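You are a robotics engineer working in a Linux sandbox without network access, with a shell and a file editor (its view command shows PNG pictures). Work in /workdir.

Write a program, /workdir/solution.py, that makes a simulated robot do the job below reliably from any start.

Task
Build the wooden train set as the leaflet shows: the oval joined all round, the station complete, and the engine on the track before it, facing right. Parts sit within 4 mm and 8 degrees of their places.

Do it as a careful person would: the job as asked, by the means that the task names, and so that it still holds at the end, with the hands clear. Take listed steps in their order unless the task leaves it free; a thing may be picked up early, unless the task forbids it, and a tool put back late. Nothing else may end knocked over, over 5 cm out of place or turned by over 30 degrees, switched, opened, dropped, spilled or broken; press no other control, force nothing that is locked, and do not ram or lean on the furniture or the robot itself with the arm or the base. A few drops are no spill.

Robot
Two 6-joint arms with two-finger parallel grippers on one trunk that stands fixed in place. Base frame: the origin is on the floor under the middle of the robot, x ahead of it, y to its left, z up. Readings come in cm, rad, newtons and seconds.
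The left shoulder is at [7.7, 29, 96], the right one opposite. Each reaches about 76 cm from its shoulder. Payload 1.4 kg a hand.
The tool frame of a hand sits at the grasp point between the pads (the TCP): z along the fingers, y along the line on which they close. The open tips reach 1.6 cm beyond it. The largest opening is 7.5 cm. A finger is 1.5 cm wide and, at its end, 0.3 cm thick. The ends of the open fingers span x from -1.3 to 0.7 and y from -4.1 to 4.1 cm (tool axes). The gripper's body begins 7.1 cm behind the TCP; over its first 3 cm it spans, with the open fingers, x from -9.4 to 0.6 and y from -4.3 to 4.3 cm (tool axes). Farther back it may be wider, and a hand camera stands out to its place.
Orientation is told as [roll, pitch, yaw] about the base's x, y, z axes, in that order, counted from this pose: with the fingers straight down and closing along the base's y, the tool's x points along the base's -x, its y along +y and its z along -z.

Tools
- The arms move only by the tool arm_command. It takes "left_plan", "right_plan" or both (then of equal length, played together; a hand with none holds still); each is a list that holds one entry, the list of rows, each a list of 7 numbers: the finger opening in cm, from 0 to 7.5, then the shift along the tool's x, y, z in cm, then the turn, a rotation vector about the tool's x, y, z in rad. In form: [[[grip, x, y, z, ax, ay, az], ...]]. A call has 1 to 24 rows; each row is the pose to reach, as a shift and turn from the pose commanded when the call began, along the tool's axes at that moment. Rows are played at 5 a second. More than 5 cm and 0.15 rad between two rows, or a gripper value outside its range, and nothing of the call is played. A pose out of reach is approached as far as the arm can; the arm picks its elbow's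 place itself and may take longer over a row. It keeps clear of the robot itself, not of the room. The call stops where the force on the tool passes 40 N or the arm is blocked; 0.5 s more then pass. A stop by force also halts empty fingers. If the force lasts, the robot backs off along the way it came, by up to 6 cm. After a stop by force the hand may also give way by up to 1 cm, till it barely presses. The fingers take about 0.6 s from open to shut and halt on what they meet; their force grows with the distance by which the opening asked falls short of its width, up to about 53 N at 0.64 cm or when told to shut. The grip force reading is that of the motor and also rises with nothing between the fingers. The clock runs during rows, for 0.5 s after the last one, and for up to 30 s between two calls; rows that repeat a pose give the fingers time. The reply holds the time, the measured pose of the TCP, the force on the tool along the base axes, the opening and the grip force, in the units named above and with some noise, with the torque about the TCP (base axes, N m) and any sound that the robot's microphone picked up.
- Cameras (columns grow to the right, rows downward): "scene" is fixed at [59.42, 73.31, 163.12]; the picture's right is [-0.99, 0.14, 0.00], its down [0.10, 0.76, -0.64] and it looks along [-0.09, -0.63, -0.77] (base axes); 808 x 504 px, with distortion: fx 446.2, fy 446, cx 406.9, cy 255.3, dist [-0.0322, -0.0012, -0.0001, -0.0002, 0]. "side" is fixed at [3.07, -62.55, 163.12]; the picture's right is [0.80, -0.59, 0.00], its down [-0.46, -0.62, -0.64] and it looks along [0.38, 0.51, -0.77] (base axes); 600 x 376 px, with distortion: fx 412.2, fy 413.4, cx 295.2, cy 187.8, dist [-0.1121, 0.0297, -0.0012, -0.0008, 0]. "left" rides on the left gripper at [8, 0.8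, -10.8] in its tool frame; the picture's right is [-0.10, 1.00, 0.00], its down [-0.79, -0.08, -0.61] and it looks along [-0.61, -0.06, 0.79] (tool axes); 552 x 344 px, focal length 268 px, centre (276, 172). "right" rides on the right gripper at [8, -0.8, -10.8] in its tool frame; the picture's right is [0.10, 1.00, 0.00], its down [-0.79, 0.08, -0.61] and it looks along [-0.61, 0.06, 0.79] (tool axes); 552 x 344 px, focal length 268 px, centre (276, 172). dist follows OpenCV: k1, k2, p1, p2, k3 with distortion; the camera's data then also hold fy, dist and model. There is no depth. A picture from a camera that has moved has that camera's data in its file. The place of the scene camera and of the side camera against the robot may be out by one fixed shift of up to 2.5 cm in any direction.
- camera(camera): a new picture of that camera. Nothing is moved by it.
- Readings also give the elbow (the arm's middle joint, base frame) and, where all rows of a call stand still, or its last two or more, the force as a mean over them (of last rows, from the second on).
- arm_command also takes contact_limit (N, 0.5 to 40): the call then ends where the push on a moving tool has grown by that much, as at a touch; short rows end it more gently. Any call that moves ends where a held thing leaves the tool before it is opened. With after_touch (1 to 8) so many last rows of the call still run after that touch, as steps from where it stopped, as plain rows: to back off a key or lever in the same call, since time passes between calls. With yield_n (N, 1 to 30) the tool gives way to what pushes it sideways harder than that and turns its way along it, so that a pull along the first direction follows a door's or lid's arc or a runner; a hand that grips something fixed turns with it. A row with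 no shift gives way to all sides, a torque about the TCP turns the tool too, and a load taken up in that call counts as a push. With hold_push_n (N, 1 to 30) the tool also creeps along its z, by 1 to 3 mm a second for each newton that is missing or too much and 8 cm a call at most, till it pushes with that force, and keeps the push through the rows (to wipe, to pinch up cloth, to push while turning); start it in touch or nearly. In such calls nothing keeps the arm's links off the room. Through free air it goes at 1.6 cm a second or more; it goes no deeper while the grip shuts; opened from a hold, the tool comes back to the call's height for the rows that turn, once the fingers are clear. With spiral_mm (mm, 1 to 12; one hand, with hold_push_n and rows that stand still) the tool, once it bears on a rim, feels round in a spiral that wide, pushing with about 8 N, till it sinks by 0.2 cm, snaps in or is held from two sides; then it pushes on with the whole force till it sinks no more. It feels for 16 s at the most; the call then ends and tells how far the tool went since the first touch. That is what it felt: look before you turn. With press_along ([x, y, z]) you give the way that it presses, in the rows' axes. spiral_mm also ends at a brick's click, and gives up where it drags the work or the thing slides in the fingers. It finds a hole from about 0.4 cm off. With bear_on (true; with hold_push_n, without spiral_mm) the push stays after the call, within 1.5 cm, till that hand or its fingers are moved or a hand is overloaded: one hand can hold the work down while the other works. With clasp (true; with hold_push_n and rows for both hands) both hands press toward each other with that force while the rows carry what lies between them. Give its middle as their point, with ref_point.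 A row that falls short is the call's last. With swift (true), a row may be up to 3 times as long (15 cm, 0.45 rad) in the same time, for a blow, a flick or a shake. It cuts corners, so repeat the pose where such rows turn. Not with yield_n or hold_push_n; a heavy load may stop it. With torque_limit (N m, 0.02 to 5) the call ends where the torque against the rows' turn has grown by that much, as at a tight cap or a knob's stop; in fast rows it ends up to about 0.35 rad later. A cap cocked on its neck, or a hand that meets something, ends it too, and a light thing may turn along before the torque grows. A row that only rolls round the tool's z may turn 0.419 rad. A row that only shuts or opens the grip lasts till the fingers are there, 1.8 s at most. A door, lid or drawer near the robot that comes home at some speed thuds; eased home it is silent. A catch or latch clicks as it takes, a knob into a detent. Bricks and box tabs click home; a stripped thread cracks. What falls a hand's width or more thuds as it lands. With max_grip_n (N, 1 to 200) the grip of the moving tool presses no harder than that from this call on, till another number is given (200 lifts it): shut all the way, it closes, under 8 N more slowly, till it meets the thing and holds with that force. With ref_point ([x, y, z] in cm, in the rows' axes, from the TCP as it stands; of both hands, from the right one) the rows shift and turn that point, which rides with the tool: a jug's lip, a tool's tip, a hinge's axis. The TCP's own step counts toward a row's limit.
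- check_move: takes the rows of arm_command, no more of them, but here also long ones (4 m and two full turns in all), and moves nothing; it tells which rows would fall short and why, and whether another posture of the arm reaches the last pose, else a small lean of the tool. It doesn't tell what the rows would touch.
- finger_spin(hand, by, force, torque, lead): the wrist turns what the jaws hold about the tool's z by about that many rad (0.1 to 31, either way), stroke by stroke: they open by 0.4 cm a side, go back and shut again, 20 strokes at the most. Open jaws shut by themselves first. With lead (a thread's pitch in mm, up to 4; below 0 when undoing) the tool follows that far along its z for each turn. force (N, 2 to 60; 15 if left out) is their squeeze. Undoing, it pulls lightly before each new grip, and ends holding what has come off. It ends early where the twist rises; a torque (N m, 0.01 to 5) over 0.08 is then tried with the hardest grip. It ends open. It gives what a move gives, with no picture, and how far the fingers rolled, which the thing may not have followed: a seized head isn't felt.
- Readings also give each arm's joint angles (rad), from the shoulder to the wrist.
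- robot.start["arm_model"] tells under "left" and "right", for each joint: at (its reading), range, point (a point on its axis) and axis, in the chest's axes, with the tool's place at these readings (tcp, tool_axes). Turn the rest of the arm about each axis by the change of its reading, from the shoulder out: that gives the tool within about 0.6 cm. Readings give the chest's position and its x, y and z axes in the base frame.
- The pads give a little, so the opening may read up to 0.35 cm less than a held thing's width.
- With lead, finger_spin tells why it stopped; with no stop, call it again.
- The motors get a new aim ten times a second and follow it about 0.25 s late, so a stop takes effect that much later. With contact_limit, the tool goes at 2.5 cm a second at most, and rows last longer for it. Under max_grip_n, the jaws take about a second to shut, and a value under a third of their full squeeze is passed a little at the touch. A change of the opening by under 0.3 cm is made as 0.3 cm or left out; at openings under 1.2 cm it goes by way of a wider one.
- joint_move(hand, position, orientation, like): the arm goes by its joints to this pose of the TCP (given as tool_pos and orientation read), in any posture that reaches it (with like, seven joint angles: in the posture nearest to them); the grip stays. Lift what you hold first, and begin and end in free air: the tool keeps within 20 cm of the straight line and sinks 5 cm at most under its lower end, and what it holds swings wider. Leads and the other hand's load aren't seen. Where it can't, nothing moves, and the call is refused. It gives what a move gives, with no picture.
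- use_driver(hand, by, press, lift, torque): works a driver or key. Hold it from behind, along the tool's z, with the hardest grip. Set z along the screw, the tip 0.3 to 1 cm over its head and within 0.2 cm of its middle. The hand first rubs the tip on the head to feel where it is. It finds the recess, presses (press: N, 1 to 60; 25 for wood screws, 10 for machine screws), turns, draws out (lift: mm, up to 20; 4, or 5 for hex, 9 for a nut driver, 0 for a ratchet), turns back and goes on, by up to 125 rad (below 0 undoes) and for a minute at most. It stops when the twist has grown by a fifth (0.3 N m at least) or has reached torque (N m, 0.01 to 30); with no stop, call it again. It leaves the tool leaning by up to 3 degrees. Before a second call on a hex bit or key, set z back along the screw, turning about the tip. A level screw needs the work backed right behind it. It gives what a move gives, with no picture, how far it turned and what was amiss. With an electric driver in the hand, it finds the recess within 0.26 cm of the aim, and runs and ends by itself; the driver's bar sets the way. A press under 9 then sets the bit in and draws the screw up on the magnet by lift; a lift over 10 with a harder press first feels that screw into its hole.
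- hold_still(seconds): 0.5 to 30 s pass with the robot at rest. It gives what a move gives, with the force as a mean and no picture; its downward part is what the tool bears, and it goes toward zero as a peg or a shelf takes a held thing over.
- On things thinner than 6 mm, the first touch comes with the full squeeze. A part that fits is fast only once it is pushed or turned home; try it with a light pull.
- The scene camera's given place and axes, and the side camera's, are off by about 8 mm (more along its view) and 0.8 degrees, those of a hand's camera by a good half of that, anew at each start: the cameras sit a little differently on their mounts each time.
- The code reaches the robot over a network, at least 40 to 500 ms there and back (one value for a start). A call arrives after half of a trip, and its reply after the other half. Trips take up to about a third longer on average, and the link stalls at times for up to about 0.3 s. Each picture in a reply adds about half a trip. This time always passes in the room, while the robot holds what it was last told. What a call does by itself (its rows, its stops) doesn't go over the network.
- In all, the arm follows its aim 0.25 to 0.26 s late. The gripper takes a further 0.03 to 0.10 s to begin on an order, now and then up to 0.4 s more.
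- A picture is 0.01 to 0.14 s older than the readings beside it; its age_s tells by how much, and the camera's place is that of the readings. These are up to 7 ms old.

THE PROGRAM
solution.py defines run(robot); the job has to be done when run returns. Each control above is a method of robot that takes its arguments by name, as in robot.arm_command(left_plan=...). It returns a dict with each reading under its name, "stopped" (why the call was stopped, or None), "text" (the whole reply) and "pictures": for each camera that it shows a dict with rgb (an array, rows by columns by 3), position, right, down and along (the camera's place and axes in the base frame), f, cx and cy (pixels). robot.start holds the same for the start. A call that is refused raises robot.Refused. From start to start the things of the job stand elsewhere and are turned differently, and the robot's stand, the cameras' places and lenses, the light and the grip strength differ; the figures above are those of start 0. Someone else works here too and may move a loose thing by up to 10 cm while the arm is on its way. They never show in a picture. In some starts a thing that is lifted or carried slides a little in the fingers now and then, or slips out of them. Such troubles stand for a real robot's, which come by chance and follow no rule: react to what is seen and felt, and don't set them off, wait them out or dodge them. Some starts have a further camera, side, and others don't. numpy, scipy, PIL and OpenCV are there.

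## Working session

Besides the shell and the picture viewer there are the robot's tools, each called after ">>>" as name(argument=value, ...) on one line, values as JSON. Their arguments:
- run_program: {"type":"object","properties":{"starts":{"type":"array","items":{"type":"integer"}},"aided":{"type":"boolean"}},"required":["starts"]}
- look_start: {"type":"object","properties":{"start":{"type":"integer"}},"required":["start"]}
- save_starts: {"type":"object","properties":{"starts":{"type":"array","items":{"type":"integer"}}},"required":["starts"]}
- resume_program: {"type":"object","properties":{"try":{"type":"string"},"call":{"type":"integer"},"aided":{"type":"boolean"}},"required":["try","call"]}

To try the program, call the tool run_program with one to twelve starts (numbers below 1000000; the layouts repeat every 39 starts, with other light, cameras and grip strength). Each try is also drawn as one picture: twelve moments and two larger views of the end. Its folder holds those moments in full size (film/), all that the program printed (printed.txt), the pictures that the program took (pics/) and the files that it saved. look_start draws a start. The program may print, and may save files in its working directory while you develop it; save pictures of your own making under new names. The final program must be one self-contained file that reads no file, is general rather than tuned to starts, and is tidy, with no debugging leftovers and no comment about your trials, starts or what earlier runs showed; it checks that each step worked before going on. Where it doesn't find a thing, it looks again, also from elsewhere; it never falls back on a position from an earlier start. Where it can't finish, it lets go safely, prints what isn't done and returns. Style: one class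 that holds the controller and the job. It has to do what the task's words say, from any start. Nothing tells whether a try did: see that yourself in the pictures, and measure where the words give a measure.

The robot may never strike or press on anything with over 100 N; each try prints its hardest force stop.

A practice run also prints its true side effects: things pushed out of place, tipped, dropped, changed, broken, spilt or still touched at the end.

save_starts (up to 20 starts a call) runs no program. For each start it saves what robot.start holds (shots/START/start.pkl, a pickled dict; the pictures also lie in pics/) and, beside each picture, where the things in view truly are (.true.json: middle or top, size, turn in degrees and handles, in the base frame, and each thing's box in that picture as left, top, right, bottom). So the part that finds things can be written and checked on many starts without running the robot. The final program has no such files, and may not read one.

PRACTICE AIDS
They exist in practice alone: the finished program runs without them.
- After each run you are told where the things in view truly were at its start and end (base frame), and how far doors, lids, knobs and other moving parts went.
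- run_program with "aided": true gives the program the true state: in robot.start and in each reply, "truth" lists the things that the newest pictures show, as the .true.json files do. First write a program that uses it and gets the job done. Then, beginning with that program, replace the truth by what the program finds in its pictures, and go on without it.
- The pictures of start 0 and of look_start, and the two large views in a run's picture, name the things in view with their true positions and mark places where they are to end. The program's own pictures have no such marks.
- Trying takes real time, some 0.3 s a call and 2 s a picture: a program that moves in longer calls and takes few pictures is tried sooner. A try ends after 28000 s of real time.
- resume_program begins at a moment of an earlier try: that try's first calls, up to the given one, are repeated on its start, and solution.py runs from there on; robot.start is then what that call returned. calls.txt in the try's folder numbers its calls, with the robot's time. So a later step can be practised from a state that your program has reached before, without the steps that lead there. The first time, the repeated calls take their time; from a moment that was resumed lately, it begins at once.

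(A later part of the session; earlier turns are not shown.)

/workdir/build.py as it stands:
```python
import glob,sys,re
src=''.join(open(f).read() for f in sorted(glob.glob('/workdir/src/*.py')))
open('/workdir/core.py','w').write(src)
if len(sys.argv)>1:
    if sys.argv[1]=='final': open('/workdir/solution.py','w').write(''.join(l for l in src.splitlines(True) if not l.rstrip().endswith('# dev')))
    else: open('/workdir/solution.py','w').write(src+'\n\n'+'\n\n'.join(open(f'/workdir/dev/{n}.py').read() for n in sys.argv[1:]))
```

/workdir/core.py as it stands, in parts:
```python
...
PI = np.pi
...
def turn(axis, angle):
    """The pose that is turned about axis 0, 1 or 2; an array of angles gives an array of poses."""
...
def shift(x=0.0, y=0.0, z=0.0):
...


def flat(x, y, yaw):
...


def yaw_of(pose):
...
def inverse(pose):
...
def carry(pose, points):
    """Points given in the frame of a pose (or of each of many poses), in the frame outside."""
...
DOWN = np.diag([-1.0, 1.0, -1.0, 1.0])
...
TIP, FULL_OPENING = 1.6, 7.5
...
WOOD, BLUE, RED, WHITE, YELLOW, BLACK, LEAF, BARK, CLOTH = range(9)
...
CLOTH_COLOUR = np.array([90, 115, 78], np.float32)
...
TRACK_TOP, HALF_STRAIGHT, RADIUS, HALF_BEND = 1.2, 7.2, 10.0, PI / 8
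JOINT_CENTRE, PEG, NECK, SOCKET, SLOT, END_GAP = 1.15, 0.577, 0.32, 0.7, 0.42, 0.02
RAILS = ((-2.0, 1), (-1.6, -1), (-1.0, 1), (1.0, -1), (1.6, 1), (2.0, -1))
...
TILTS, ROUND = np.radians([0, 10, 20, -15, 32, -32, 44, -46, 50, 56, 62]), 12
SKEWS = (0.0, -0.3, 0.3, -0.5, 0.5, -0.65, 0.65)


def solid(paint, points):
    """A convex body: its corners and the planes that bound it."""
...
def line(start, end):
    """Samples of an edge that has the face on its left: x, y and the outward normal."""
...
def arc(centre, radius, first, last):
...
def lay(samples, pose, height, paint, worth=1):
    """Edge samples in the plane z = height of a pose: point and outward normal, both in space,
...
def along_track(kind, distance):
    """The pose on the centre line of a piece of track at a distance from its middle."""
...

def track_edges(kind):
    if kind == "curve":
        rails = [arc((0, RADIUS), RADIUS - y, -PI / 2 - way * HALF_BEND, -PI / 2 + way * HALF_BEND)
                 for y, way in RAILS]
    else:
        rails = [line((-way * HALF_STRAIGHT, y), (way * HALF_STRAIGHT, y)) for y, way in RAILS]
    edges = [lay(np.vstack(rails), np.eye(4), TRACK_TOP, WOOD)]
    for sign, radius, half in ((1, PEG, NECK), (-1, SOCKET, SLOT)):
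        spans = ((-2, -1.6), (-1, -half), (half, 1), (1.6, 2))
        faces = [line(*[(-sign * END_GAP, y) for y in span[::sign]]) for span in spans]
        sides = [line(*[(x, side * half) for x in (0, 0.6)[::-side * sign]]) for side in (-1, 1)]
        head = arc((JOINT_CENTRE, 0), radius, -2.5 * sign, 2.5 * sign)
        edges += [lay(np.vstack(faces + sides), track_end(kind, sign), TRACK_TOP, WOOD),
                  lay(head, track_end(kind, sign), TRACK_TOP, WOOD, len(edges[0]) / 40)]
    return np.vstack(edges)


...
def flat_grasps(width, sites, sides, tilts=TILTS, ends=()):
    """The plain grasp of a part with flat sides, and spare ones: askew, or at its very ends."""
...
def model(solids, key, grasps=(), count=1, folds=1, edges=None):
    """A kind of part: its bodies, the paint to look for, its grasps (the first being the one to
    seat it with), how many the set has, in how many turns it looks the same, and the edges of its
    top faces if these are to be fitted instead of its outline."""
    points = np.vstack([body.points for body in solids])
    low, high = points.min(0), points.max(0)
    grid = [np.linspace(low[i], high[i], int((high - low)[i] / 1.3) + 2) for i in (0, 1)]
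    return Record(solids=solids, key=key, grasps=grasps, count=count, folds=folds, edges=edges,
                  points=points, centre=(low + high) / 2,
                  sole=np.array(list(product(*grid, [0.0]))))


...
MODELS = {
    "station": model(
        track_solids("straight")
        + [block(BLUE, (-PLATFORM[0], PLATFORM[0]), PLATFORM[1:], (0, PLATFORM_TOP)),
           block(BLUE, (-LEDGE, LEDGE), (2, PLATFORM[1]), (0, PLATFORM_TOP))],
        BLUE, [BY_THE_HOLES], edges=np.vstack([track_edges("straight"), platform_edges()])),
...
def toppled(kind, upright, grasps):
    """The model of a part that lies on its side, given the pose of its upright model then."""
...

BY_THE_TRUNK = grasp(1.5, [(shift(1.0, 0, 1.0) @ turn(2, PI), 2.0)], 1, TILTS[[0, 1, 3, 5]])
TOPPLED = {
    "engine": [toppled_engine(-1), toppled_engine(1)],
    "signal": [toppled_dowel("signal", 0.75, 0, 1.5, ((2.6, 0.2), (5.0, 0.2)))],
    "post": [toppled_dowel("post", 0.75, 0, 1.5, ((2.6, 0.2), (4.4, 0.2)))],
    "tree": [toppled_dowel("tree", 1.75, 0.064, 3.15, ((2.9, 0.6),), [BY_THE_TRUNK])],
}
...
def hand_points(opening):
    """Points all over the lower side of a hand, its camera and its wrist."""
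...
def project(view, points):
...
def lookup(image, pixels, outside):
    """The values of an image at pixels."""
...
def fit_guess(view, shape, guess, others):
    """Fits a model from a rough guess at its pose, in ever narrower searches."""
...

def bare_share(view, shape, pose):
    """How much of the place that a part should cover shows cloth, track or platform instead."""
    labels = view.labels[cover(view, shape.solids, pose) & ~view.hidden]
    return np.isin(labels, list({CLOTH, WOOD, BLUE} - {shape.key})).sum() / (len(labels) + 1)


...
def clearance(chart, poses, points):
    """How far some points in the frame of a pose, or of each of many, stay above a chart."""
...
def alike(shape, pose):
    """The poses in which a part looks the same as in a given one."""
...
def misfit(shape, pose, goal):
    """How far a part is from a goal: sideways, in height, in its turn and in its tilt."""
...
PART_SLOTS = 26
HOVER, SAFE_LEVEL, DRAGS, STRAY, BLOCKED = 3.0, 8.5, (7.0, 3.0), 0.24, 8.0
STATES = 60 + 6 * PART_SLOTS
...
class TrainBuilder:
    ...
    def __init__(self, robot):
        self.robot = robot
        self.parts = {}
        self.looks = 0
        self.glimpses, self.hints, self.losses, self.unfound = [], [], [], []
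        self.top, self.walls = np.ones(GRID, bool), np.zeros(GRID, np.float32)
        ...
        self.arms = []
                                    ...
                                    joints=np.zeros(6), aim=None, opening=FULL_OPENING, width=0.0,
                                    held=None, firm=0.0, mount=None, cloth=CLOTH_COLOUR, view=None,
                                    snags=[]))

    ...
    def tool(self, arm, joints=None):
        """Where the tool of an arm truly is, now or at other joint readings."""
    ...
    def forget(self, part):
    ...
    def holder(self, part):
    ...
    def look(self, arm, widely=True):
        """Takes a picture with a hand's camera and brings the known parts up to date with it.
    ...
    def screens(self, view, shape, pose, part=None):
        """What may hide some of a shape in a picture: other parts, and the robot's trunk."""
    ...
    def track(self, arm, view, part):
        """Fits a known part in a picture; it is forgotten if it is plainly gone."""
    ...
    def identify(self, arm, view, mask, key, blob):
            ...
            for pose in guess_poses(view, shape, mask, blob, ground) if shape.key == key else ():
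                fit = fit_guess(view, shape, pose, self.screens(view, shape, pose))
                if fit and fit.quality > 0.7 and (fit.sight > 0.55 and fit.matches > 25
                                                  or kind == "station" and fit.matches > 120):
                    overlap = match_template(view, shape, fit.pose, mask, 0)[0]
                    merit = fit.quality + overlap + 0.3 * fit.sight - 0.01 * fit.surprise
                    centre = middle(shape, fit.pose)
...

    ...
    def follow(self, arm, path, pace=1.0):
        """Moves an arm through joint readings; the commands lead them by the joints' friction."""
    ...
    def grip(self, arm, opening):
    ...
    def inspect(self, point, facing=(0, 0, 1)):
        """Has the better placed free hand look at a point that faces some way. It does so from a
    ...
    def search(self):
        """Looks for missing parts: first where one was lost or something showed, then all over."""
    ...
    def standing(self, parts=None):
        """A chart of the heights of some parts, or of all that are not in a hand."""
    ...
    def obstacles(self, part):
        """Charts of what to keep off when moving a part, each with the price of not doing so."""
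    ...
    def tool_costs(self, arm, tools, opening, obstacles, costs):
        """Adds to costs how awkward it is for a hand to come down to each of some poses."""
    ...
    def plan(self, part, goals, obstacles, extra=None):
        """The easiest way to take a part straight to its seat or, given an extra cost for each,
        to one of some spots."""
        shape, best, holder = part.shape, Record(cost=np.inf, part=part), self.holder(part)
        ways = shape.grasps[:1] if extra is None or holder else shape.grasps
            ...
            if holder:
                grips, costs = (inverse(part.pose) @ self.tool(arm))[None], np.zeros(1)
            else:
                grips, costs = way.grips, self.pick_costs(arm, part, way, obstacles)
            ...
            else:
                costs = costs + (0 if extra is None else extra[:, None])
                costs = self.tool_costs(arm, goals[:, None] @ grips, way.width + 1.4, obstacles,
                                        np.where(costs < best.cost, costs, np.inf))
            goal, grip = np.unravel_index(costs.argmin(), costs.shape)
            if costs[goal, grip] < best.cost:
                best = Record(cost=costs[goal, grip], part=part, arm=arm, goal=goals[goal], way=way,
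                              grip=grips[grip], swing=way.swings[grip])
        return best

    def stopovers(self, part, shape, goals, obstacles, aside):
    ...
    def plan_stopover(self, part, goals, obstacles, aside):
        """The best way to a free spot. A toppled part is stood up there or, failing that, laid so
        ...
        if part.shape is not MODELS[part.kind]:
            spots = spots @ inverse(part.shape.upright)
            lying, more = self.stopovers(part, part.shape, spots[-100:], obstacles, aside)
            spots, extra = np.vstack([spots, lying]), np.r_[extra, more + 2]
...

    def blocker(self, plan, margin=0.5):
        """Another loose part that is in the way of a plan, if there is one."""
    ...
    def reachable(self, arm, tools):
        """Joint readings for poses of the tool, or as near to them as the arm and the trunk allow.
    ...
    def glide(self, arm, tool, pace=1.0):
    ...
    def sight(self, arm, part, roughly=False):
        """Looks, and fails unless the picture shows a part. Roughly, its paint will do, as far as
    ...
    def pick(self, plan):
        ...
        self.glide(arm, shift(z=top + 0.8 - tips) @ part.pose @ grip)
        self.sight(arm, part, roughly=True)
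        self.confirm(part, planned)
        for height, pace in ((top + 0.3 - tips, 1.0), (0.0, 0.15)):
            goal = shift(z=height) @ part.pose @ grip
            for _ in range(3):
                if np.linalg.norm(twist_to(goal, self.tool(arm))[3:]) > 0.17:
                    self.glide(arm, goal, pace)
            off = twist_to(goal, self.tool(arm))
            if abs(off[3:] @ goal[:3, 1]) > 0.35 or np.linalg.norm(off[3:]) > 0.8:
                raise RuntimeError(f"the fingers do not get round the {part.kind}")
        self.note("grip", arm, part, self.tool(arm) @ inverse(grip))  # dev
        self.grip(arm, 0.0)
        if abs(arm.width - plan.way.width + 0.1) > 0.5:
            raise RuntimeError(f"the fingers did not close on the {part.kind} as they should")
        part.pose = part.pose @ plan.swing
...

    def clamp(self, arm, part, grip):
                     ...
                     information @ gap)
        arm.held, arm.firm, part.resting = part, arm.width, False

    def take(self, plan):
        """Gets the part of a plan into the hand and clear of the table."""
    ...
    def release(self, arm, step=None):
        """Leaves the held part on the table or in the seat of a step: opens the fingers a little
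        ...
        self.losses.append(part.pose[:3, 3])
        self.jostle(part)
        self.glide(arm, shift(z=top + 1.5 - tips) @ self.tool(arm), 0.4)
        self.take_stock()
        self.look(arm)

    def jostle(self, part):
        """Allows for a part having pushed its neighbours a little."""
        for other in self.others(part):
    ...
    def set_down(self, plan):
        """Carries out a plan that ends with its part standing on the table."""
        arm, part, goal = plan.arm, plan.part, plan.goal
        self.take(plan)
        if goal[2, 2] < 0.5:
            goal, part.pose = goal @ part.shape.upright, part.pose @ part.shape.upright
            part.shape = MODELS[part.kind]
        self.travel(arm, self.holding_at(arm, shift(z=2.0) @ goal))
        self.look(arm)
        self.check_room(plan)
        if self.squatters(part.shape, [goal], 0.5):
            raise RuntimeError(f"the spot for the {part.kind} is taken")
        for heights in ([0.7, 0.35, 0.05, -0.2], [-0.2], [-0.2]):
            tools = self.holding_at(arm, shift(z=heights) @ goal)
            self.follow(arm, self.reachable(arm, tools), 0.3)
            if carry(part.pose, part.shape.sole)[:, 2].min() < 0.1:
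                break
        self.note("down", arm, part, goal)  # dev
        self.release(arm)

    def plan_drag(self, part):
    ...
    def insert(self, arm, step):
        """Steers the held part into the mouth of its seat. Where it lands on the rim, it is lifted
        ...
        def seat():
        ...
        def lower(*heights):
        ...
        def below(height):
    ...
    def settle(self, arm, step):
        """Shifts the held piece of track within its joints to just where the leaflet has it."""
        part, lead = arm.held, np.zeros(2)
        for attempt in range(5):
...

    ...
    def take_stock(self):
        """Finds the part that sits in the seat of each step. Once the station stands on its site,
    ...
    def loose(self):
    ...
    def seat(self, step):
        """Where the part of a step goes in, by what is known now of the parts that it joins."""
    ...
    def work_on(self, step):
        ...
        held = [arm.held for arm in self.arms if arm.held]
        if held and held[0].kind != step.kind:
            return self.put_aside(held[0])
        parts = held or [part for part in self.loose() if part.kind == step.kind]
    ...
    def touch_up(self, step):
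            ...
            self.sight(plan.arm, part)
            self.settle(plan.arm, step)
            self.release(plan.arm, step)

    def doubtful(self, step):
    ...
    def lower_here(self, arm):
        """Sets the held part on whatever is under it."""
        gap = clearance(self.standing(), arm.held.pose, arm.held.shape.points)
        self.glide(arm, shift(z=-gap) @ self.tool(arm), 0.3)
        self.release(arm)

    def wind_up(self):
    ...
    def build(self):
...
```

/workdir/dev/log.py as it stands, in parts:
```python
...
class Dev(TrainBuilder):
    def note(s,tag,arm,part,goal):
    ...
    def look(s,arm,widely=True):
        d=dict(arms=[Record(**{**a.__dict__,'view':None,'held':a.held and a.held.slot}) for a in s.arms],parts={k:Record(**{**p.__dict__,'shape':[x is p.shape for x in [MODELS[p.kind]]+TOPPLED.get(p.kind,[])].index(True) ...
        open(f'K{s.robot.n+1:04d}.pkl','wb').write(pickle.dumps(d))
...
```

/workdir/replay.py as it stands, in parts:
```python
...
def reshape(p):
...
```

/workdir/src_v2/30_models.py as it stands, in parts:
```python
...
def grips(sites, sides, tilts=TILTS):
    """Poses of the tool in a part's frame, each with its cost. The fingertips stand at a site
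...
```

View /workdir/v/s.png

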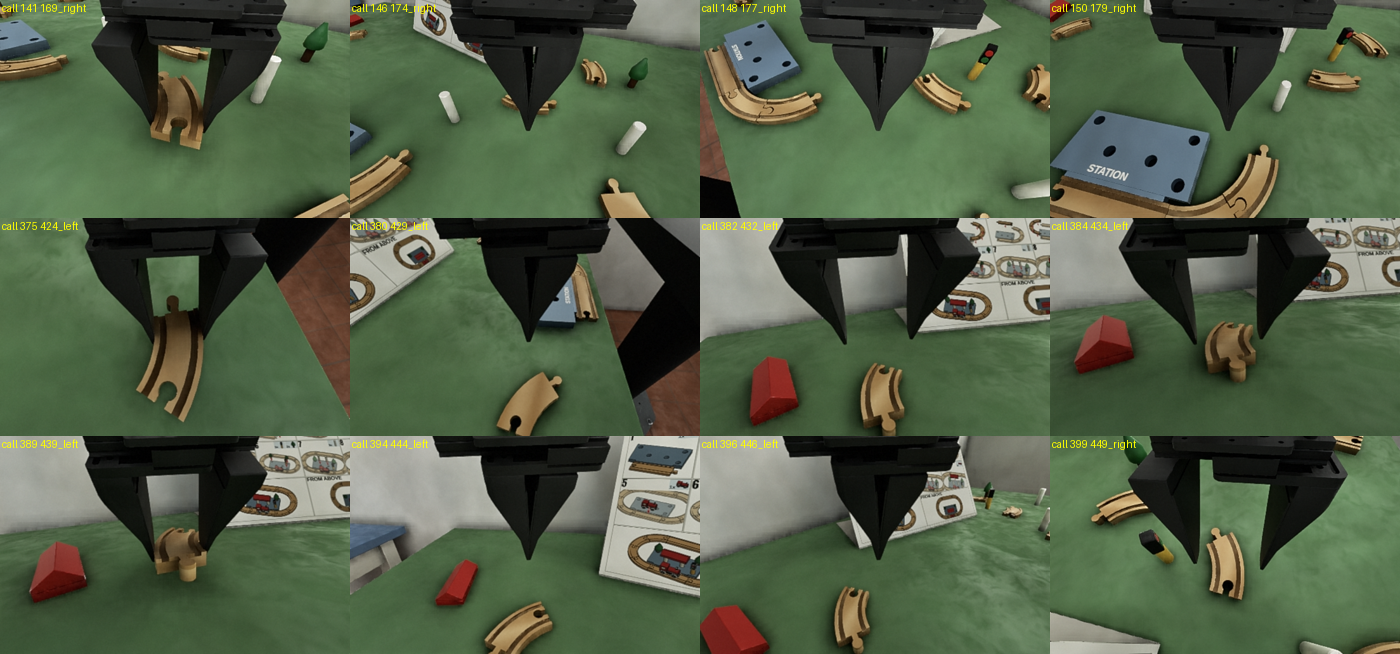

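```bash
cd /workdir; sed -n '117,130p;184,276p;303,331p;352,374p' src/40_vision.py; sed -n '36,71p' src/45_leaflet.py; cat dev/drop.py; cp -r src src_v8
```

```text
def model_edges(view, shape, pose):
    """Points on the edges that a model shows: with normals in the picture, paints and worth."""
    if shape.edges is None:
        return outline(view, shape.solids, pose)
    edges = shape.edges[::1 + int(depth(view, pose[:3, 3]) > 28)]
    points = carry(pose, edges[:, :3])
    tangents = np.cross([0, 0, 1], edges[:, 3:6]) @ pose[:3, :3].T
    pixels = project(view, points)
    normals = (project(view, points + 0.01 * tangents) - pixels)[:, ::-1] * [-1, 1]
    normals /= np.linalg.norm(normals, axis=1, keepdims=True) + 1e-12
    keep = entry_depths(view, shape.solids[-2:], pose, pixels).min(1) > depth(view, points) - 0.25
    return points[keep], normals[keep], edges[keep, 6].astype(int), edges[keep, 7]


def fit_model(view, shape, expected, spread, others=(), start=None, reach=4.0):
    """Lays a model on the edges in a picture, given its expected pose and that twist's covariance.

    Gives the pose, what the edges alone say about it (information and pull, for twists from the
    expected pose), the share of the edges in sight and the share of those that were found."""
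    pose = expected if start is None else start
    prior = np.linalg.inv(block_diag(spread, 0.2 ** 2))
    swell = 0.0
    for reach in np.maximum(reach * np.array([1, 0.8, 0.55, 0.35, 0.2]), 1.6):
        points, normals, paints, worth = model_edges(view, shape, pose)
        seen = in_sight(view, points, others)
        if seen.sum() < 12:
            return None
        sight, worth = worth[seen].sum() / worth.sum(), worth[seen]
        points, normals, paints = points[seen], normals[seen], paints[seen]
        offsets = find_edges(view, points, normals, paints, reach)
        found = np.isfinite(offsets)
        if found.sum() < 8:
            return Record(pose=pose, sight=sight, quality=0.0, matches=0, surprise=0.0)
        motion = np.c_[edge_motion(view, points, normals, pose[:3, 3]), np.ones(len(points))][found]
        here = np.r_[twist_to(pose, expected), 0]
        wanted = offsets[found] + motion @ here
        twist = np.r_[here[:6], swell]
        for scale in np.maximum(reach * np.array([0.5, 0.3, 0.2, 0.15]), 0.3):
            weights = 1 / (1 + ((wanted - motion @ twist) / scale) ** 2) ** 2 / 0.45 ** 2
            information = motion.T @ (weights[:, None] * motion)
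            pull = motion.T @ (weights * wanted)
            twist = np.linalg.solve(information + prior, pull)
        pose, swell = nudge(expected, twist[:6]), twist[6]
    matches = worth[found][abs(wanted - motion @ twist) < 0.7]
    share = information[:6, 6] / (information[6, 6] + prior[6, 6])
    return Record(pose=pose, information=information[:6, :6] - np.outer(share, information[6, :6]),
                  pull=pull[:6] - share * pull[6], sight=sight, matches=len(matches),
                  quality=matches.sum() / worth.sum(),
                  surprise=twist[:6] @ prior[:6, :6] @ twist[:6])


def fit_guess(view, shape, guess, others):
    """Fits a model from a rough guess at its pose, in ever narrower searches."""
    fit = Record(pose=guess)
    for reach in (8, 5, 3):
        fit = fit and fit_model(view, shape, guess, GUESS_SPREAD, others, fit.pose, reach)
    return fit


def match_template(view, shape, pose, mask, reach):
    """Slides the key paint of a model over a mask of that paint, by up to reach pixels.

    Gives how well they overlap at best and the pose, at the same height, for that place."""
    bodies = sorted(shape.solids, key=lambda body: -depth(view, carry(pose, body.points)).mean())
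    corners = project(view, carry(pose, shape.points))
    low = np.floor(corners.min(0)).astype(int) - 4
    size = np.ceil(corners.max(0)).astype(int) + 5 - low
    if size.max() > 500:
        return 0.0, pose
    canvas = np.zeros(size[::-1], np.uint8)
    for body in bodies:
        fill(canvas, project(view, carry(pose, body.points)) - low, int(body.paint == shape.key))
    window = np.array([[1, 0, reach - low[0]], [0, 1, reach - low[1]]], np.float32)
    painted, clear = (cv2.warpAffine(image.astype(np.uint8), window, tuple(size + 2 * reach),
                                     flags=cv2.INTER_NEAREST) for image in (mask, ~view.hidden))
    common, around, visible = (
        cv2.matchTemplate(image, template.astype(np.uint8), cv2.TM_CCORR)
        for image, template in ((painted, canvas), (painted, grow(canvas, 3)), (clear, canvas)))
    overlap = common / (0.85 * visible + 0.15 * canvas.sum() + around - common + 1)
    row, column = np.unravel_index(overlap.argmax(), overlap.shape)
    centre = middle(shape, pose)
    moved = at_height(view, project(view, centre) + [column - reach, row - reach], centre[2])
    return overlap.max(), shift(*moved - centre) @ pose


def refit(view, shape, expected, spread, others, slacks, least):
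    """Fits a model at its expected pose, and with more and more slack till it fits well.

    Gives the best fit that has the least quality, or None, and how well its paint overlapped."""
    best, overlap, across = None, None, view.pose[:3, :2]
    scale = view.focal / depth(view, middle(shape, expected))
    mask = view.labels == shape.key
    for slack in slacks:
        wider = spread + np.diag(np.square(slack)[[0, 0, 1, 2, 2, 3]])
        reach = 2.5 * scale * np.sqrt(np.trace(across.T @ wider[3:, 3:] @ across) / 2)
        for searching in (False, True)[:1 + (reach > 5 and len(slacks) > 1)]:
            start = expected
            if searching:
                overlap, start = match_template(view, shape, expected, mask, min(int(reach), 60))
            fit = fit_model(view, shape, expected, wider, others, start, np.clip(reach, 3, 6))
            if fit and fit.quality > least and fit.matches > 20 and fit.surprise < 30:
                best, fit.slack, least = fit, slack, fit.quality + 0.12
                if fit.quality > 0.78:
                    return best, overlap
    return best, match_template(view, shape, expected, mask, 5)[0] if overlap is None else overlap


def guess_poses(view, shape, mask, blob, ground):
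    """The few level poses at a height in which a model best covers a patch of its paint."""
    place = at_height(view, blob.centre, ground + shape.centre[2])
    size = np.ptp(shape.points, axis=0).max() * view.focal / depth(view, place)
    if (np.linalg.norm(place - view.pose[:3, 3]) > SIGHT or not 0.3 * size < blob.size < 2.5 * size
            or blob.area < 0.04 * size ** 2):
        return []

    def matches(pose, yaws, reach):
        poses = pose @ shift(*shape.centre) @ turn(2, yaws) @ shift(*-shape.centre)
        found = [match_template(view, shape, pose, mask, int(reach * size) + 4) for pose in poses]
        return map(np.array, zip(*found))

    yaws = np.arange(0, 2 * PI / shape.folds if shape.folds < ROUND else 0.1, PI / 12)
    overlaps, poses = matches(shift(*place - shape.centre), yaws, 0.4)
    peaks = overlaps >= np.maximum(np.roll(overlaps, 1), np.roll(overlaps, -1)).clip(0.45)
    guesses = []
    for pose in poses[peaks][np.argsort(-overlaps[peaks])[:3]]:
        for step in (0.1, 0.05):
            closer, finer = matches(pose, [0, -step, step], step)
            pose = finer[closer.argmax()]
        guesses.append(pose)
    return guesses


# ----------------------------------------------------------------- charts of the table from above

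CELL, CORNER, GRID = 0.25, np.array([-10.0, -90.0]), (480, 720)

def relief(placed):
    """A chart of the heights of some shapes, each given with its pose."""
    bodies = [carry(pose, body.points) for shape, pose in placed for body in shape.solids]
    chart = np.zeros(GRID, np.float32)
    for points in sorted(bodies, key=lambda points: points[:, 2].max()):
        fill(chart, ((points[:, :2] - CORNER) / CELL)[:, ::-1], points[:, 2].max())
    return chart


def widen(chart, margin):
    size = 2 * round(margin / CELL) + 1
    return cv2.dilate(chart, cv2.getStructuringElement(cv2.MORPH_ELLIPSE, (size, size)))


def with_headroom(chart):
    """A chart in which what is tall enough to be knocked over counts as a little taller."""
    return chart + np.float32(0.8) * (chart > 4)


def clearance(chart, poses, points):
    """How far some points in the frame of a pose, or of each of many, stay above a chart."""
    points = carry(poses, points)
    return (points[..., 2] - chart[cells(points)]).min(-1)
def alike(shape, pose):
    """The poses in which a part looks the same as in a given one."""
    return pose @ turn(2, 2 * PI * np.arange(shape.folds) / shape.folds)


def joint_centre(kind, sign):
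    """The middle of the peg (sign 1) or the socket (sign -1) of a piece of track."""
    return track_end(kind, sign) @ shift(JOINT_CENTRE)


def laid_on(anchors, targets):
    """The motion on the table that lays two points as well as it can on two others."""
    (x, y), (u, v) = (points[1, :2] - points[0, :2] for points in (anchors, targets))
    return (flat(*targets.mean(0)[:2], np.arctan2(v, u) - np.arctan2(y, x))
            @ shift(*-anchors.mean(0)[:2]))


def nearest_alike(shape, goal, pose):
    """Of the poses that look like a goal, the one that is turned most like a pose."""
    if shape.folds == ROUND:
        return shift(*goal[:3, 3]) @ turn(2, yaw_of(pose))
    goals = alike(shape, goal)
    return goals[abs(wrap(yaw_of(goals) - yaw_of(pose))).argmin()]


def misfit(shape, pose, goal):
    """How far a part is from a goal: sideways, in height, in its turn and in its tilt."""
    goal = nearest_alike(shape, goal, pose)
    ends = np.outer((-1, 1), (0.3 * np.ptp(shape.points[:, 0]), 0, 0))
    gaps = carry(pose, ends) - carry(goal, ends)
    return Record(side=np.linalg.norm(gaps[:, :2], axis=1).max(), height=gaps[:, 2].max(),
                  middle=np.linalg.norm(gaps[:, :2].mean(0)),
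                  yaw=abs(wrap(yaw_of(pose) - yaw_of(goal))),
                  tilt=np.arccos(min(pose[2, 2], 1.0)))


class Dev(Dev):
    """lets parts fall, to practise finding them again"""
    DROPS={11:(14,32,3,.5,.3),12:(2,8,5,.6,-.5),13:(-20,30,3,.6,.8),14:(-1,19.5,4,.5,1.2),15:(26,16,3,.5,-.6)}
    def insert(s,arm,step):
        if step.index in s.DROPS and not s.tallies['drop',step.index]:
            s.tallies['drop',step.index]=1;x,y,z,tilt,yaw=s.DROPS[step.index]
            p=carry(s.site,[(x,y,z)])[0];T=s.holding_at(arm,shift(*p)@turn(2,yaw)@turn(1,-tilt)@turn(2,-yaw+yaw_of(arm.held.pose)))
            s.travel(arm,T);s.say('DROP',step.kind,p);s.grip(arm,5.5);s.robot.hold_still(seconds=2);s.grip(arm,0.0)
            raise RuntimeError('dropped on purpose')
        return super().insert(arm,step)
```

```bash
cd /workdir; cat > ed2.py <<'E'
def sub(f,a,b):
    p='/workdir/src/'+f; s=open(p).read(); assert s.count(a)==1,(f,s.count(a),a[:60]); open(p,'w').write(s.replace(a,b))
E
cat > e_1.py <<'E'
from ed2 import sub
M,V,C,W='30_models.py','40_vision.py','50_class.py','60_work.py'
sub(M,'''def track_edges(kind):
    if kind == "curve":
        rails = [arc((0, RADIUS), RADIUS - y, -PI / 2 - way * HALF_BEND, -PI / 2 + way * HALF_BEND)
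                 for y, way in RAILS]
    else:
        rails = [line((-way * HALF_STRAIGHT, y), (way * HALF_STRAIGHT, y)) for y, way in RAILS]
    edges = [lay(np.vstack(rails), np.eye(4), TRACK_TOP, WOOD)]
    for sign, radius, half in ((1, PEG, NECK), (-1, SOCKET, SLOT)):
        spans = ((-2, -1.6), (-1, -half), (half, 1), (1.6, 2))
        faces''','''def track_edges(kind, rails=RAILS):
    if kind == "curve":
        lines = [arc((0, RADIUS), RADIUS - y, -PI / 2 - way * HALF_BEND, -PI / 2 + way * HALF_BEND)
                 for y, way in rails]
    else:
        lines = [line((-way * HALF_STRAIGHT, y), (way * HALF_STRAIGHT, y)) for y, way in rails]
    edges = [lay(np.vstack(lines), np.eye(4), TRACK_TOP, WOOD)]
    for sign, radius, half in ((1, PEG, NECK), (-1, SOCKET, SLOT)):
        spans = np.reshape(sorted([-half, half] + [y for y, _ in rails]), (-1, 2))
        faces''')
sub(M,'''                  points=points, centre=(low + high) / 2,
''','''                  points=points, centre=(low + high) / 2, hinge=None,
''')
sub(M,'''SKEWS = (0.0, -0.3, 0.3, -0.5, 0.5, -0.65, 0.65)
''','''SKEWS = (0.0, -0.3, 0.3, -0.5, 0.5, -0.65, 0.65)
# How steeply an upturned part stands on its end before it is tipped down onto its bottom.
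LEAN = np.radians(72)
''')
sub(M,'''BY_THE_TRUNK =''','''def upturned_track(kind, distance):
    """A piece of track on its back. It is held near its socket and hinges on the tip of its peg."""
    upright, site = shift(z=TRACK_TOP) @ turn(0, PI), along_track(kind, distance)
    sites = [(upright @ site @ upright @ shift(z=0.2), 0)]
    shape = toppled(kind, upright, flat_grasps(4.0, sites, 2, TILTS[:9]))
    shape.edges = track_edges(kind, (RAILS[0], RAILS[-1])) * [1, -1, 1, 1, -1, 1, 1, 1]
    shape.hinge = site @ shift(carry(inverse(site), MODELS[kind].points)[:, 0].max())
    return shape


def righted(shape, lean=LEAN):
    """The pose in which a toppled part is set down, in the frame in which it is to stand."""
    if shape.hinge is None:
        return inverse(shape.upright)
    return shape.hinge @ turn(1, lean) @ inverse(shape.upright @ shape.hinge)


def tipping(shape, grip):
    """The poses of the tool, in the frame of a part that leans on its hinge, that draw it down
    nearly flat. It swivels between the pads while the hand comes more upright."""
    pads, leaning = grip @ shift(z=TIP - 0.5), inverse(righted(shape))
    downward, shares = -leaning[:3, 2], np.linspace(0, 1, 12)[1:]
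    tilt = np.arctan2(downward @ grip[:3, 0], downward @ grip[:3, 2])
    tools = pads @ turn(1, (tilt - 0.5 * np.sign(tilt)) * shares ** 2)
    tools[:, :3, 3] = (leaning @ righted(shape, LEAN * (1 - 0.93 * shares)) @ pads)[:, :3, 3]
    return tools @ shift(z=0.5 - TIP)


BY_THE_TRUNK =''')
sub(M,'''TOPPLED = {
''','''TOPPLED = {
    "curve": [upturned_track("curve", -2.0)],
    "straight": [upturned_track("straight", -3.0)],
''')
sub(V,'''def bare_share(''','''def shows_grooves(view, kind, pose):
    """Whether a picture has the dark lines of grooves on the bottom of a piece of track."""
    sections = pose @ along_track(kind, np.linspace(-1.8, 2.8, 12))
    points = carry(sections, np.outer((-1.3, 0, 1.3), (0, 1, 0))).reshape(-1, 3)
    tones = lookup(view.colour[..., 0], project(view, points), 0).reshape(-1, 3) + 1
    return np.median(tones[:, ::2].min(1) / tones[:, 1]) < 0.85


def bare_share(''')
sub(C,'''                fit = fit_guess(view, shape, pose, self.screens(view, shape, pose))
                if fit and fit.quality''','''                fit = fit_guess(view, shape, pose, self.screens(view, shape, pose))
                if (fit and shape.hinge is not None
                        and shows_grooves(view, kind, fit.pose @ shape.upright)):
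                    continue
                if fit and fit.quality''')
sub(C,'''held=None, firm=0.0, mount=None, cloth=CLOTH_COLOUR, view=None,
                                    snags=[]))''','''held=None, hold=None, firm=0.0, mount=None, cloth=CLOTH_COLOUR,
                                    view=None, snags=[]))''')
sub(C,'''HOVER, SAFE_LEVEL, DRAGS, STRAY, BLOCKED = 3.0, 8.5, (7.0, 3.0), 0.24, 8.0''','''HOVER, SAFE_LEVEL, DRAGS, STRAY, SWIVEL, BLOCKED = 3.0, 8.5, (7.0, 3.0), 0.24, 0.3, 8.0''')
sub(W,'''        to one of some spots."""
        shape, best''','''        to one of some spots. There, if need be, a held part is left aslant as it hangs."""
        shape, best''')
sub(W,'''                grips, costs = (inverse(part.pose) @ self.tool(arm))[None], np.zeros(1)
''','''                grips = np.array([inverse(part.pose) @ self.tool(arm), arm.hold])
                costs = np.array([0, np.inf if extra is None else 2 * BLOCKED])
''')
sub(W,'''                                        np.where(costs < best.cost, costs, np.inf))
''','''                                        np.where(costs < best.cost, costs, np.inf))
            if shape.hinge is not None:
                ends = goals[:, None] @ np.array([tipping(shape, grip)[-1] for grip in grips])
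                leaning = goals[:, 2, 2] < 0
                costs[leaning] = self.tool_costs(arm, ends[leaning], way.width + 1.4, obstacles,
                                                 costs[leaning])
''')
sub(W,'''            costs = costs + (0 if extra is None else extra[:, None])
''','''            costs = costs + (0 if extra is None else extra[:, None])
''')
sub(W,'''            spots = spots @ inverse(part.shape.upright)
''','''            spots = spots @ righted(part.shape)
''')
sub(W,'''        arm.held, arm.firm, part.resting = part, arm.width, False
''','''        arm.held, arm.hold, arm.firm, part.resting = part, grip, arm.width, False

    def swivelled(self, part):
        """Whether a held piece of track has swivelled far between the fingers."""
        arm = self.holder(part)
        upward = (self.tool(arm) @ inverse(arm.hold))[:3, 2]
        return part.shape.key == WOOD and upward @ part.pose[:3, 2] < np.cos(SWIVEL)
''')
sub(W,'''        arm, part, goal = plan.arm, plan.part, plan.goal
        self.take(plan)
        if goal[2, 2] < 0.5:
            goal, part.pose = goal @ part.shape.upright, part.pose @ part.shape.upright
            part.shape = MODELS[part.kind]
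''','''        arm, part, goal = plan.arm, plan.part, plan.goal
        righting = goal[2, 2] < 0.5
        if arm.held:
            goal = goal @ plan.grip @ inverse(self.tool(arm)) @ part.pose
            goal = shift(z=-carry(goal, part.shape.points)[:, 2].min()) @ goal
        self.take(plan)
        if righting and part.shape.hinge is None:
            upright, part.shape = part.shape.upright, MODELS[part.kind]
            goal, part.pose = goal @ upright, part.pose @ upright
            arm.hold = inverse(upright) @ arm.hold
''')
sub(W,'''            if carry(part.pose, part.shape.sole)[:, 2].min() < 0.1:
                break
        self.note("down", arm, part, goal)  # dev
        self.release(arm)
''','''            if carry(part.pose, part.shape.points)[:, 2].min() < 0.1:
                break
        self.note("down", arm, part, goal)  # dev
        if righting and part.shape.hinge is not None:
            self.tip_over(arm, goal)
        else:
            self.release(arm)

    def tip_over(self, arm, leaning):
        """Draws the held part down from leaning on its hinge, lets go and looks how it lies."""
        part = arm.held
        tools = leaning @ tipping(part.shape, inverse(part.pose) @ self.tool(arm))
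        arm.held = None
        self.forget(part)
        self.follow(arm, self.reachable(arm, tools), 0.4)
        self.grip(arm, min(arm.width + 1.5, FULL_OPENING))
        self.glide(arm, shift(z=HOVER) @ self.tool(arm), 0.4)
        self.inspect((leaning @ inverse(righted(part.shape)))[:3, 3])
''')
sub(W,'''            self.sight(arm, part, roughly=True)
            if below(max(step.entry - 0.3, step.entry / 2)):
                if step.track:
                    return self.settle(arm, step)
                lower(-0.9, -step.entry - 0.05)
                self.look(arm, False)
                astray = misfit(part.shape, part.pose, seat()).middle > 0.15 + 0.02 * attempt
                if below(0.15 + step.entry / 4) and not (astray and step.kind == "engine"):
                    return None
''','''            self.sight(arm, part, roughly=True)
            entered = below(max(step.entry - 0.3, step.entry / 2))
            if entered and step.track:
                if self.settle(arm, step):
                    return
            elif entered:
                lower(-0.9, -step.entry - 0.05)
                self.look(arm, False)
                astray = misfit(part.shape, part.pose, seat()).middle > 0.15 + 0.02 * attempt
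                if below(0.15 + step.entry / 4) and not (astray and step.kind == "engine"):
                    return
            if self.swivelled(part):
                break
''')
sub(W,'''        """Shifts the held piece of track within its joints to just where the leaflet has it."""
''','''        """Shifts the held piece of track within its joints to just where the leaflet has it. Tells
        whether it has gone down into them."""
''')
sub(W,'''            self.jostle(part)
            self.sight(arm, part)

''','''            self.jostle(part)
            self.sight(arm, part)
            if misfit(part.shape, part.pose, goal).height > 0.7:
                return False
        return True

''')
sub(W,'''        if held and held[0].kind != step.kind:
''','''        if held and (held[0].kind != step.kind or self.swivelled(held[0])):
''')
sub(W,'''            self.settle(plan.arm, step)
            self.release(plan.arm, step)
''','''            if self.settle(plan.arm, step):
                self.release(plan.arm, step)
''')
sub(W,'''        gap = clearance(self.standing(), arm.held.pose, arm.held.shape.points)
        self.glide(arm, shift(z=-gap) @ self.tool(arm), 0.3)
        self.release(arm)
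''','''        part = arm.held
        gap = clearance(self.standing(), part.pose, part.shape.points)
        self.glide(arm, shift(z=-gap) @ self.tool(arm), 0.3)
        self.release(arm)
        self.forget(part)
        self.take_stock()
''')
E
python3 e_1.py && python3 build.py && grep -h "settle" runs/043*/log.txt | python3 -c "
import sys,re,numpy as np
# heights in successive settle steps
prev=None;H=[]
for l in sys.stdin:
    n=int(re.search(r'\[(\d+)\]',l).group(1));d=[float(x) for x in re.search(r'd=\[(.*?)\]',l).group(1).split()];r=[float(x) for x in re.search(r'rot=\[(.*?)\]',l).group(1).split()]
    if prev is not None and 0<n-prev<=3: H.append(d[2]+ (23 if 'curve' in l else 48)*np.radians(np.hypot(r[0],r[1])))
    prev=n
H=np.array(H);print(len(H),np.percentile(H,[50,90,99,100]).round(1),(H>7).sum())"
python3 - <<'E'
import sys;sys.path.insert(0,'/workdir')
from core import *
import importlib.util,numpy as np
np.set_printoptions(precision=2,suppress=True,linewidth=150)
sp=importlib.util.spec_from_file_location('o','/workdir/final_v1.py');o=importlib.util.module_from_spec(sp);sp.loader.exec_module(o)
print([np.allclose(o.MODELS[k].edges,MODELS[k].edges) for k in('curve','straight','station')])
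for k in('curve','straight'):
    s=TOPPLED[k][0];L=righted(s);print(k,'lowest',carry(L,s.points)[:,2].min().round(2),'zz',L[2,2].round(2))
    for i,g in enumerate(s.grasps[0].grips):
        T=L@np.vstack([g[None],tipping(s,g)]);c=carry(T,hand_points(4.0))[...,2].min(1)
        if c[0]>0: print(i,np.degrees(TILTS[i%9]).round(),np.degrees(np.arccos(-T[::11,2,2])).round(),'clear',c.min().round(2),c[[0,5,-1]])
E
```

```text
236 [ 0.6  1.7 10.2 10.9] 4
[True, True, True]
curve lowest 0.0 zz -0.31
6 44.0 [64. 29.] clear 0.38 [1.3  0.72 0.38]
8 50.0 [58. 29.] clear 0.39 [2.42 1.66 0.39]
14 -32.0 [76. 29.] clear -0.18 [0.04 0.31 0.22]
16 -46.0 [62. 29.] clear 0.2 [3.27 2.97 0.2 ]
straight lowest 0.0 zz -0.31
2 20.0 [88. 29.] clear 0.45 [1.6  0.56 0.81]
4 32.0 [76. 29.] clear 0.79 [3.83 2.14 0.79]
6 44.0 [64. 29.] clear 0.8 [5.86 3.9  0.8 ]
8 50.0 [58. 29.] clear 0.81 [6.98 4.84 0.81]
12 -15.0 [93. 29.] clear 0.45 [1.1  0.54 0.73]
14 -32.0 [76. 29.] clear 0.64 [4.6  3.49 0.64]
16 -46.0 [62. 29.] clear 0.62 [7.83 6.15 0.62]
```

```bash
cd /workdir; python3 - <<'E'
from ed2 import sub
sub('30_models.py','upturned_track("curve", -2.0)','upturned_track("curve", -2.6)')
sub('30_models.py','LEAN = np.radians(72)','LEAN = np.radians(74)')
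sub('50_class.py','''                        and shows_grooves(view, kind, fit.pose @ shape.upright)):
''','''                        and shows_grooves(view, kind, fit.pose @ shape.upright)):
                    self.say("grooves", kind, fit.quality) if fit.quality > 0.7 else None  # dev
''')
E
cat > dev/flip.py <<'E'
import copy
class Dev(Dev):
    """turns pieces on their backs, and swivels one in the fingers, to practise"""
    def work_on(s,step):
        if step.index in (1,2,5,6) and not s.tallies['flip',step.index] and not any(a.held for a in s.arms):
            up=TOPPLED[step.kind][0];M=np.diag([1.,-1,1,1]);real=MODELS[step.kind];anti=copy.copy(real)
            anti.upright=up.upright;anti.hinge=M@up.hinge@M
            anti.grasps=flat_grasps(4.0,[(M@shift(*up.grasps[0].sites[0])@turn(2,0.26*(step.kind=='curve'))@M,0)],2,TILTS[:9])
            for part in [p for p in s.loose() if p.kind==step.kind and p.shape is real]:
                part.shape=anti
                plan=s.plan_stopover(part,alike(step.shape,s.seat(step)),s.obstacles(part),True)
                if plan.cost<BLOCKED and plan.goal[2,2]<0 and not s.blocker(plan):
                    s.tallies['flip',step.index]=1;s.say('FLIP',step.kind,plan.cost)
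                    try: s.set_down(plan)
                    finally: part.shape=real
                    return
                part.shape=real
            s.tallies['flip',step.index]=1;s.say('NOFLIP')
        return super().work_on(step)
    def take(s,plan):
        super().take(plan)
        arm,part=plan.arm,plan.part
        if s.occupants[7] and not s.occupants[8] and part.kind=='curve' and not s.tallies['swivel']:
            s.tallies['swivel']=1;s.say('SWIVEL')
            T=s.tool(arm);pads=shift(z=-HOVER+0.2)@T@shift(z=1.0)
            t=np.arctan2(-T[2,0],-T[2,2])
            s.glide(arm,shift(z=-HOVER+0.2)@T,.4)
            s.follow(arm,s.reachable(arm,np.array([pads@turn(1,a*(t+0.85))@shift(z=-1.0) for a in np.linspace(0,1,8)])),.4)
            s.glide(arm,shift(z=2)@s.tool(arm),.4);s.look(arm);s.look(arm)
            raise RuntimeError('swivelled on purpose')
E
python3 build.py rec log flip main; python3 - <<'E'
import sys;sys.path.insert(0,'/workdir')
from core import *
np.set_printoptions(precision=2,suppress=True,linewidth=150)
s=TOPPLED['curve'][0];L=righted(s)
for i,g in enumerate(s.grasps[0].grips):
    T=L@np.vstack([g[None],tipping(s,g)]);c=carry(T,hand_points(4.0))[...,2].min(1)
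    if c[0]>0: print(i,np.degrees(TILTS[i%9]).round(),np.degrees(np.arccos(-T[::11,2,2])).round(),'clear',c.min().round(2),'pick',carry(g,hand_points(5.4))[:,2].min().round(2))
g=s.grasps[0].grips[0];print(np.degrees(yaw_of(g@DOWN)), s.grasps[0].sites)
g=MODELS['curve'].grasps[0].grips[6];print(g, g@turn(1,.1))
E
```

```text
4 32.0 [74. 29.] clear -0.39 pick 0.11
6 44.0 [62. 29.] clear 0.44 pick 0.08
8 50.0 [56. 29.] clear 0.45 pick 0.06
14 -32.0 [74. 29.] clear 0.28 pick 0.25
16 -46.0 [60. 29.] clear 0.26 pick -1.38
14.896902673401405 [[-2.57 -0.34  0.2 ]]
[[-0.71  0.2   0.68 -2.94]
 [ 0.14  0.98 -0.14  0.39]
 [-0.69  0.   -0.72  1.59]
 [ 0.    0.    0.    1.  ]] [[-0.77  0.2   0.61 -2.94]
 [ 0.16  0.98 -0.12  0.39]
 [-0.62  0.   -0.79  1.59]
 [ 0.    0.    0.    1.  ]]
```

```bash
cd /workdir; sed -i 's/t+0.85/t+0.74/' dev/flip.py; python3 build.py rec log flip main
```

```text
(no output)
```

>>> run_program(starts=[211,216])

```text
start 211: the program ran to its end; ended at 86 s after 47 calls; force stops 0; side effects: none; picture: runs/046_start211/film.png
truly, at the start (base frame, cm): toy station middle [41.6, 1.3, 74.9], turned -40.0 degrees; curved track middle [74.1, -32.5, 74.6], turned 21.0 degrees; curved track middle [58.9, -22.8, 74.6], turned -85.0 degrees; curved track middle [47.8, -30.9, 74.6], turned 52.0 degrees; curved track middle [37.4, -26.8, 74.6], turned -97.0 degrees; straight track middle [41.0, -48.0, 74.6], turned -27.0 degrees; curved track middle [63.9, 39.9, 74.6], turned 152.0 degrees; curved track middle [43.3, 19.8, 74.6], turned -80.0 degrees; curved track middle [50.8, 37.4, 74.6], turned 79.0 degrees; curved track middle [40.9, 33.0, 74.6], turned -108.0 degrees; toy engine middle [33.9, 58.0, 76.6], turned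 -18.0 degrees; roof post middle [50.1, -12.6, 77.0], turned 35.0 degrees; roof post middle [55.2, -39.3, 77.0], turned -161.0 degrees; toy signal middle [66.7, -23.7, 77.5], turned -67.0 degrees; toy tree middle [42.1, 46.5, 77.3], turned 47.0 degrees; toy tree middle [72.8, -40.6, 77.3], turned -83.0 degrees
truly, at the end (base frame, cm): toy station middle [35.1, -6.1, 74.9], turned -90.0 degrees; curved track middle [74.1, -32.5, 74.6], turned 21.0 degrees; curved track middle [58.9, -22.8, 74.6], turned -85.0 degrees; curved track middle [47.8, -30.9, 74.6], turned 52.0 degrees; curved track middle [37.4, -26.8, 74.6], turned -97.0 degrees; straight track middle [41.0, -48.0, 74.6], turned -27.0 degrees; curved track middle [63.9, 39.9, 74.6], turned 152.0 degrees; curved track middle [43.3, 19.8, 74.6], turned -80.0 degrees; curved track middle [50.8, 37.4, 74.6], turned 79.0 degrees; curved track middle [40.9, 33.0, 74.6], turned -108.0 degrees; toy engine middle [33.9, 58.0, 76.6], turned -18.0 degrees; roof post middle [50.1, -12.6, 77.0], turned 35.0 degrees; roof post middle [55.2, -39.3, 77.0], turned -161.0 degrees; toy signal middle [66.7, -23.7, 77.5], turned -67.0 degrees; toy tree middle [42.1, 46.5, 77.3], turned 47.0 degrees; toy tree middle [72.8, -40.6, 77.3], turned -83.0 degrees
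0 retries; ValueError: True is not in list [47 t=86] END sta 0.0/0.0/0, CURVE, CURVE, CURVE, CURVE, STRAIGHT, CURVE, CURVE, CURVE, CURVE, ENGINE, SIGNAL, TREE, TREE, POST, POST, ROOF

start 216: the program ran to its end; ended at 110 s after 67 calls; force stops 0; side effects: none; picture: runs/046_start216/film.png
truly, at the start (base frame, cm): toy station middle [31.1, 9.4, 74.9], turned 177.0 degrees; curved track middle [59.3, -22.0, 74.6], turned -87.0 degrees; curved track middle [43.0, -10.1, 74.6], turned 78.0 degrees; curved track middle [36.0, -22.7, 74.6], turned -92.0 degrees; curved track middle [28.2, -6.3, 74.6], turned -109.0 degrees; straight track middle [30.8, -33.2, 74.6], turned -7.0 degrees; curved track middle [51.9, 19.3, 74.6], turned -85.0 degrees; curved track middle [43.1, 27.6, 74.6], turned -81.0 degrees; curved track middle [33.8, 32.1, 74.6], turned 105.0 degrees; curved track middle [24.6, 33.3, 74.6], turned -97.0 degrees; toy engine middle [28.3, 50.2, 76.6], turned 15.0 degrees; roof post middle [64.2, -6.6, 77.0], turned -143.0 degrees; roof post middle [43.9, -18.2, 77.0], turned 139.0 degrees; toy signal middle [47.5, -19.8, 77.5], turned -70.0 degrees; toy tree middle [43.2, 56.1, 77.3], turned 114.0 degrees; toy tree middle [55.6, -2.6, 77.3], turned -77.0 degrees
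truly, at the end (base frame, cm): toy station middle [31.0, -3.7, 74.9], turned -90.0 degrees; curved track middle [59.3, -22.0, 74.6], turned -87.0 degrees; curved track middle [43.0, -10.1, 74.6], turned 78.0 degrees; curved track middle [36.0, -22.7, 74.6], turned -92.0 degrees; curved track middle [46.5, -33.0, 74.6], turned 76.0 degrees; straight track middle [30.8, -33.2, 74.6], turned -7.0 degrees; curved track middle [51.9, 19.3, 74.6], turned -85.0 degrees; curved track middle [43.1, 27.6, 74.6], turned -81.0 degrees; curved track middle [33.8, 32.1, 74.6], turned 105.0 degrees; curved track middle [24.6, 33.3, 74.6], turned -97.0 degrees; toy engine middle [28.3, 50.2, 76.6], turned 15.0 degrees; roof post middle [64.2, -6.6, 77.0], turned -143.0 degrees; roof post middle [43.9, -18.2, 77.0], turned 139.0 degrees; toy signal middle [47.5, -19.8, 77.5], turned -70.0 degrees; toy tree middle [43.2, 56.1, 77.3], turned 114.0 degrees; toy tree middle [55.6, -2.6, 77.3], turned -77.0 degrees
0 retries; ValueError: True is not in list [67 t=110] END sta 0.0/0.0/0, CURVE, CURVE, CURVE, CURVE, STRAIGHT, CURVE, CURVE, CURVE, CURVE, ENGINE, SIGNAL, TREE, TREE, POST, POST, ROOF
```

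```bash
cd /workdir; sed -i 's/\[x is p.shape for x in \[MODELS\[p.kind\]\]+TOPPLED.get(p.kind,\[\])\].index(True)/int(np.argmax([x is p.shape for x in [MODELS[p.kind]]+TOPPLED.get(p.kind,[])]))/' dev/log.py; grep -c argmax dev/log.py; python3 build.py rec log flip main
```

```text
1
```

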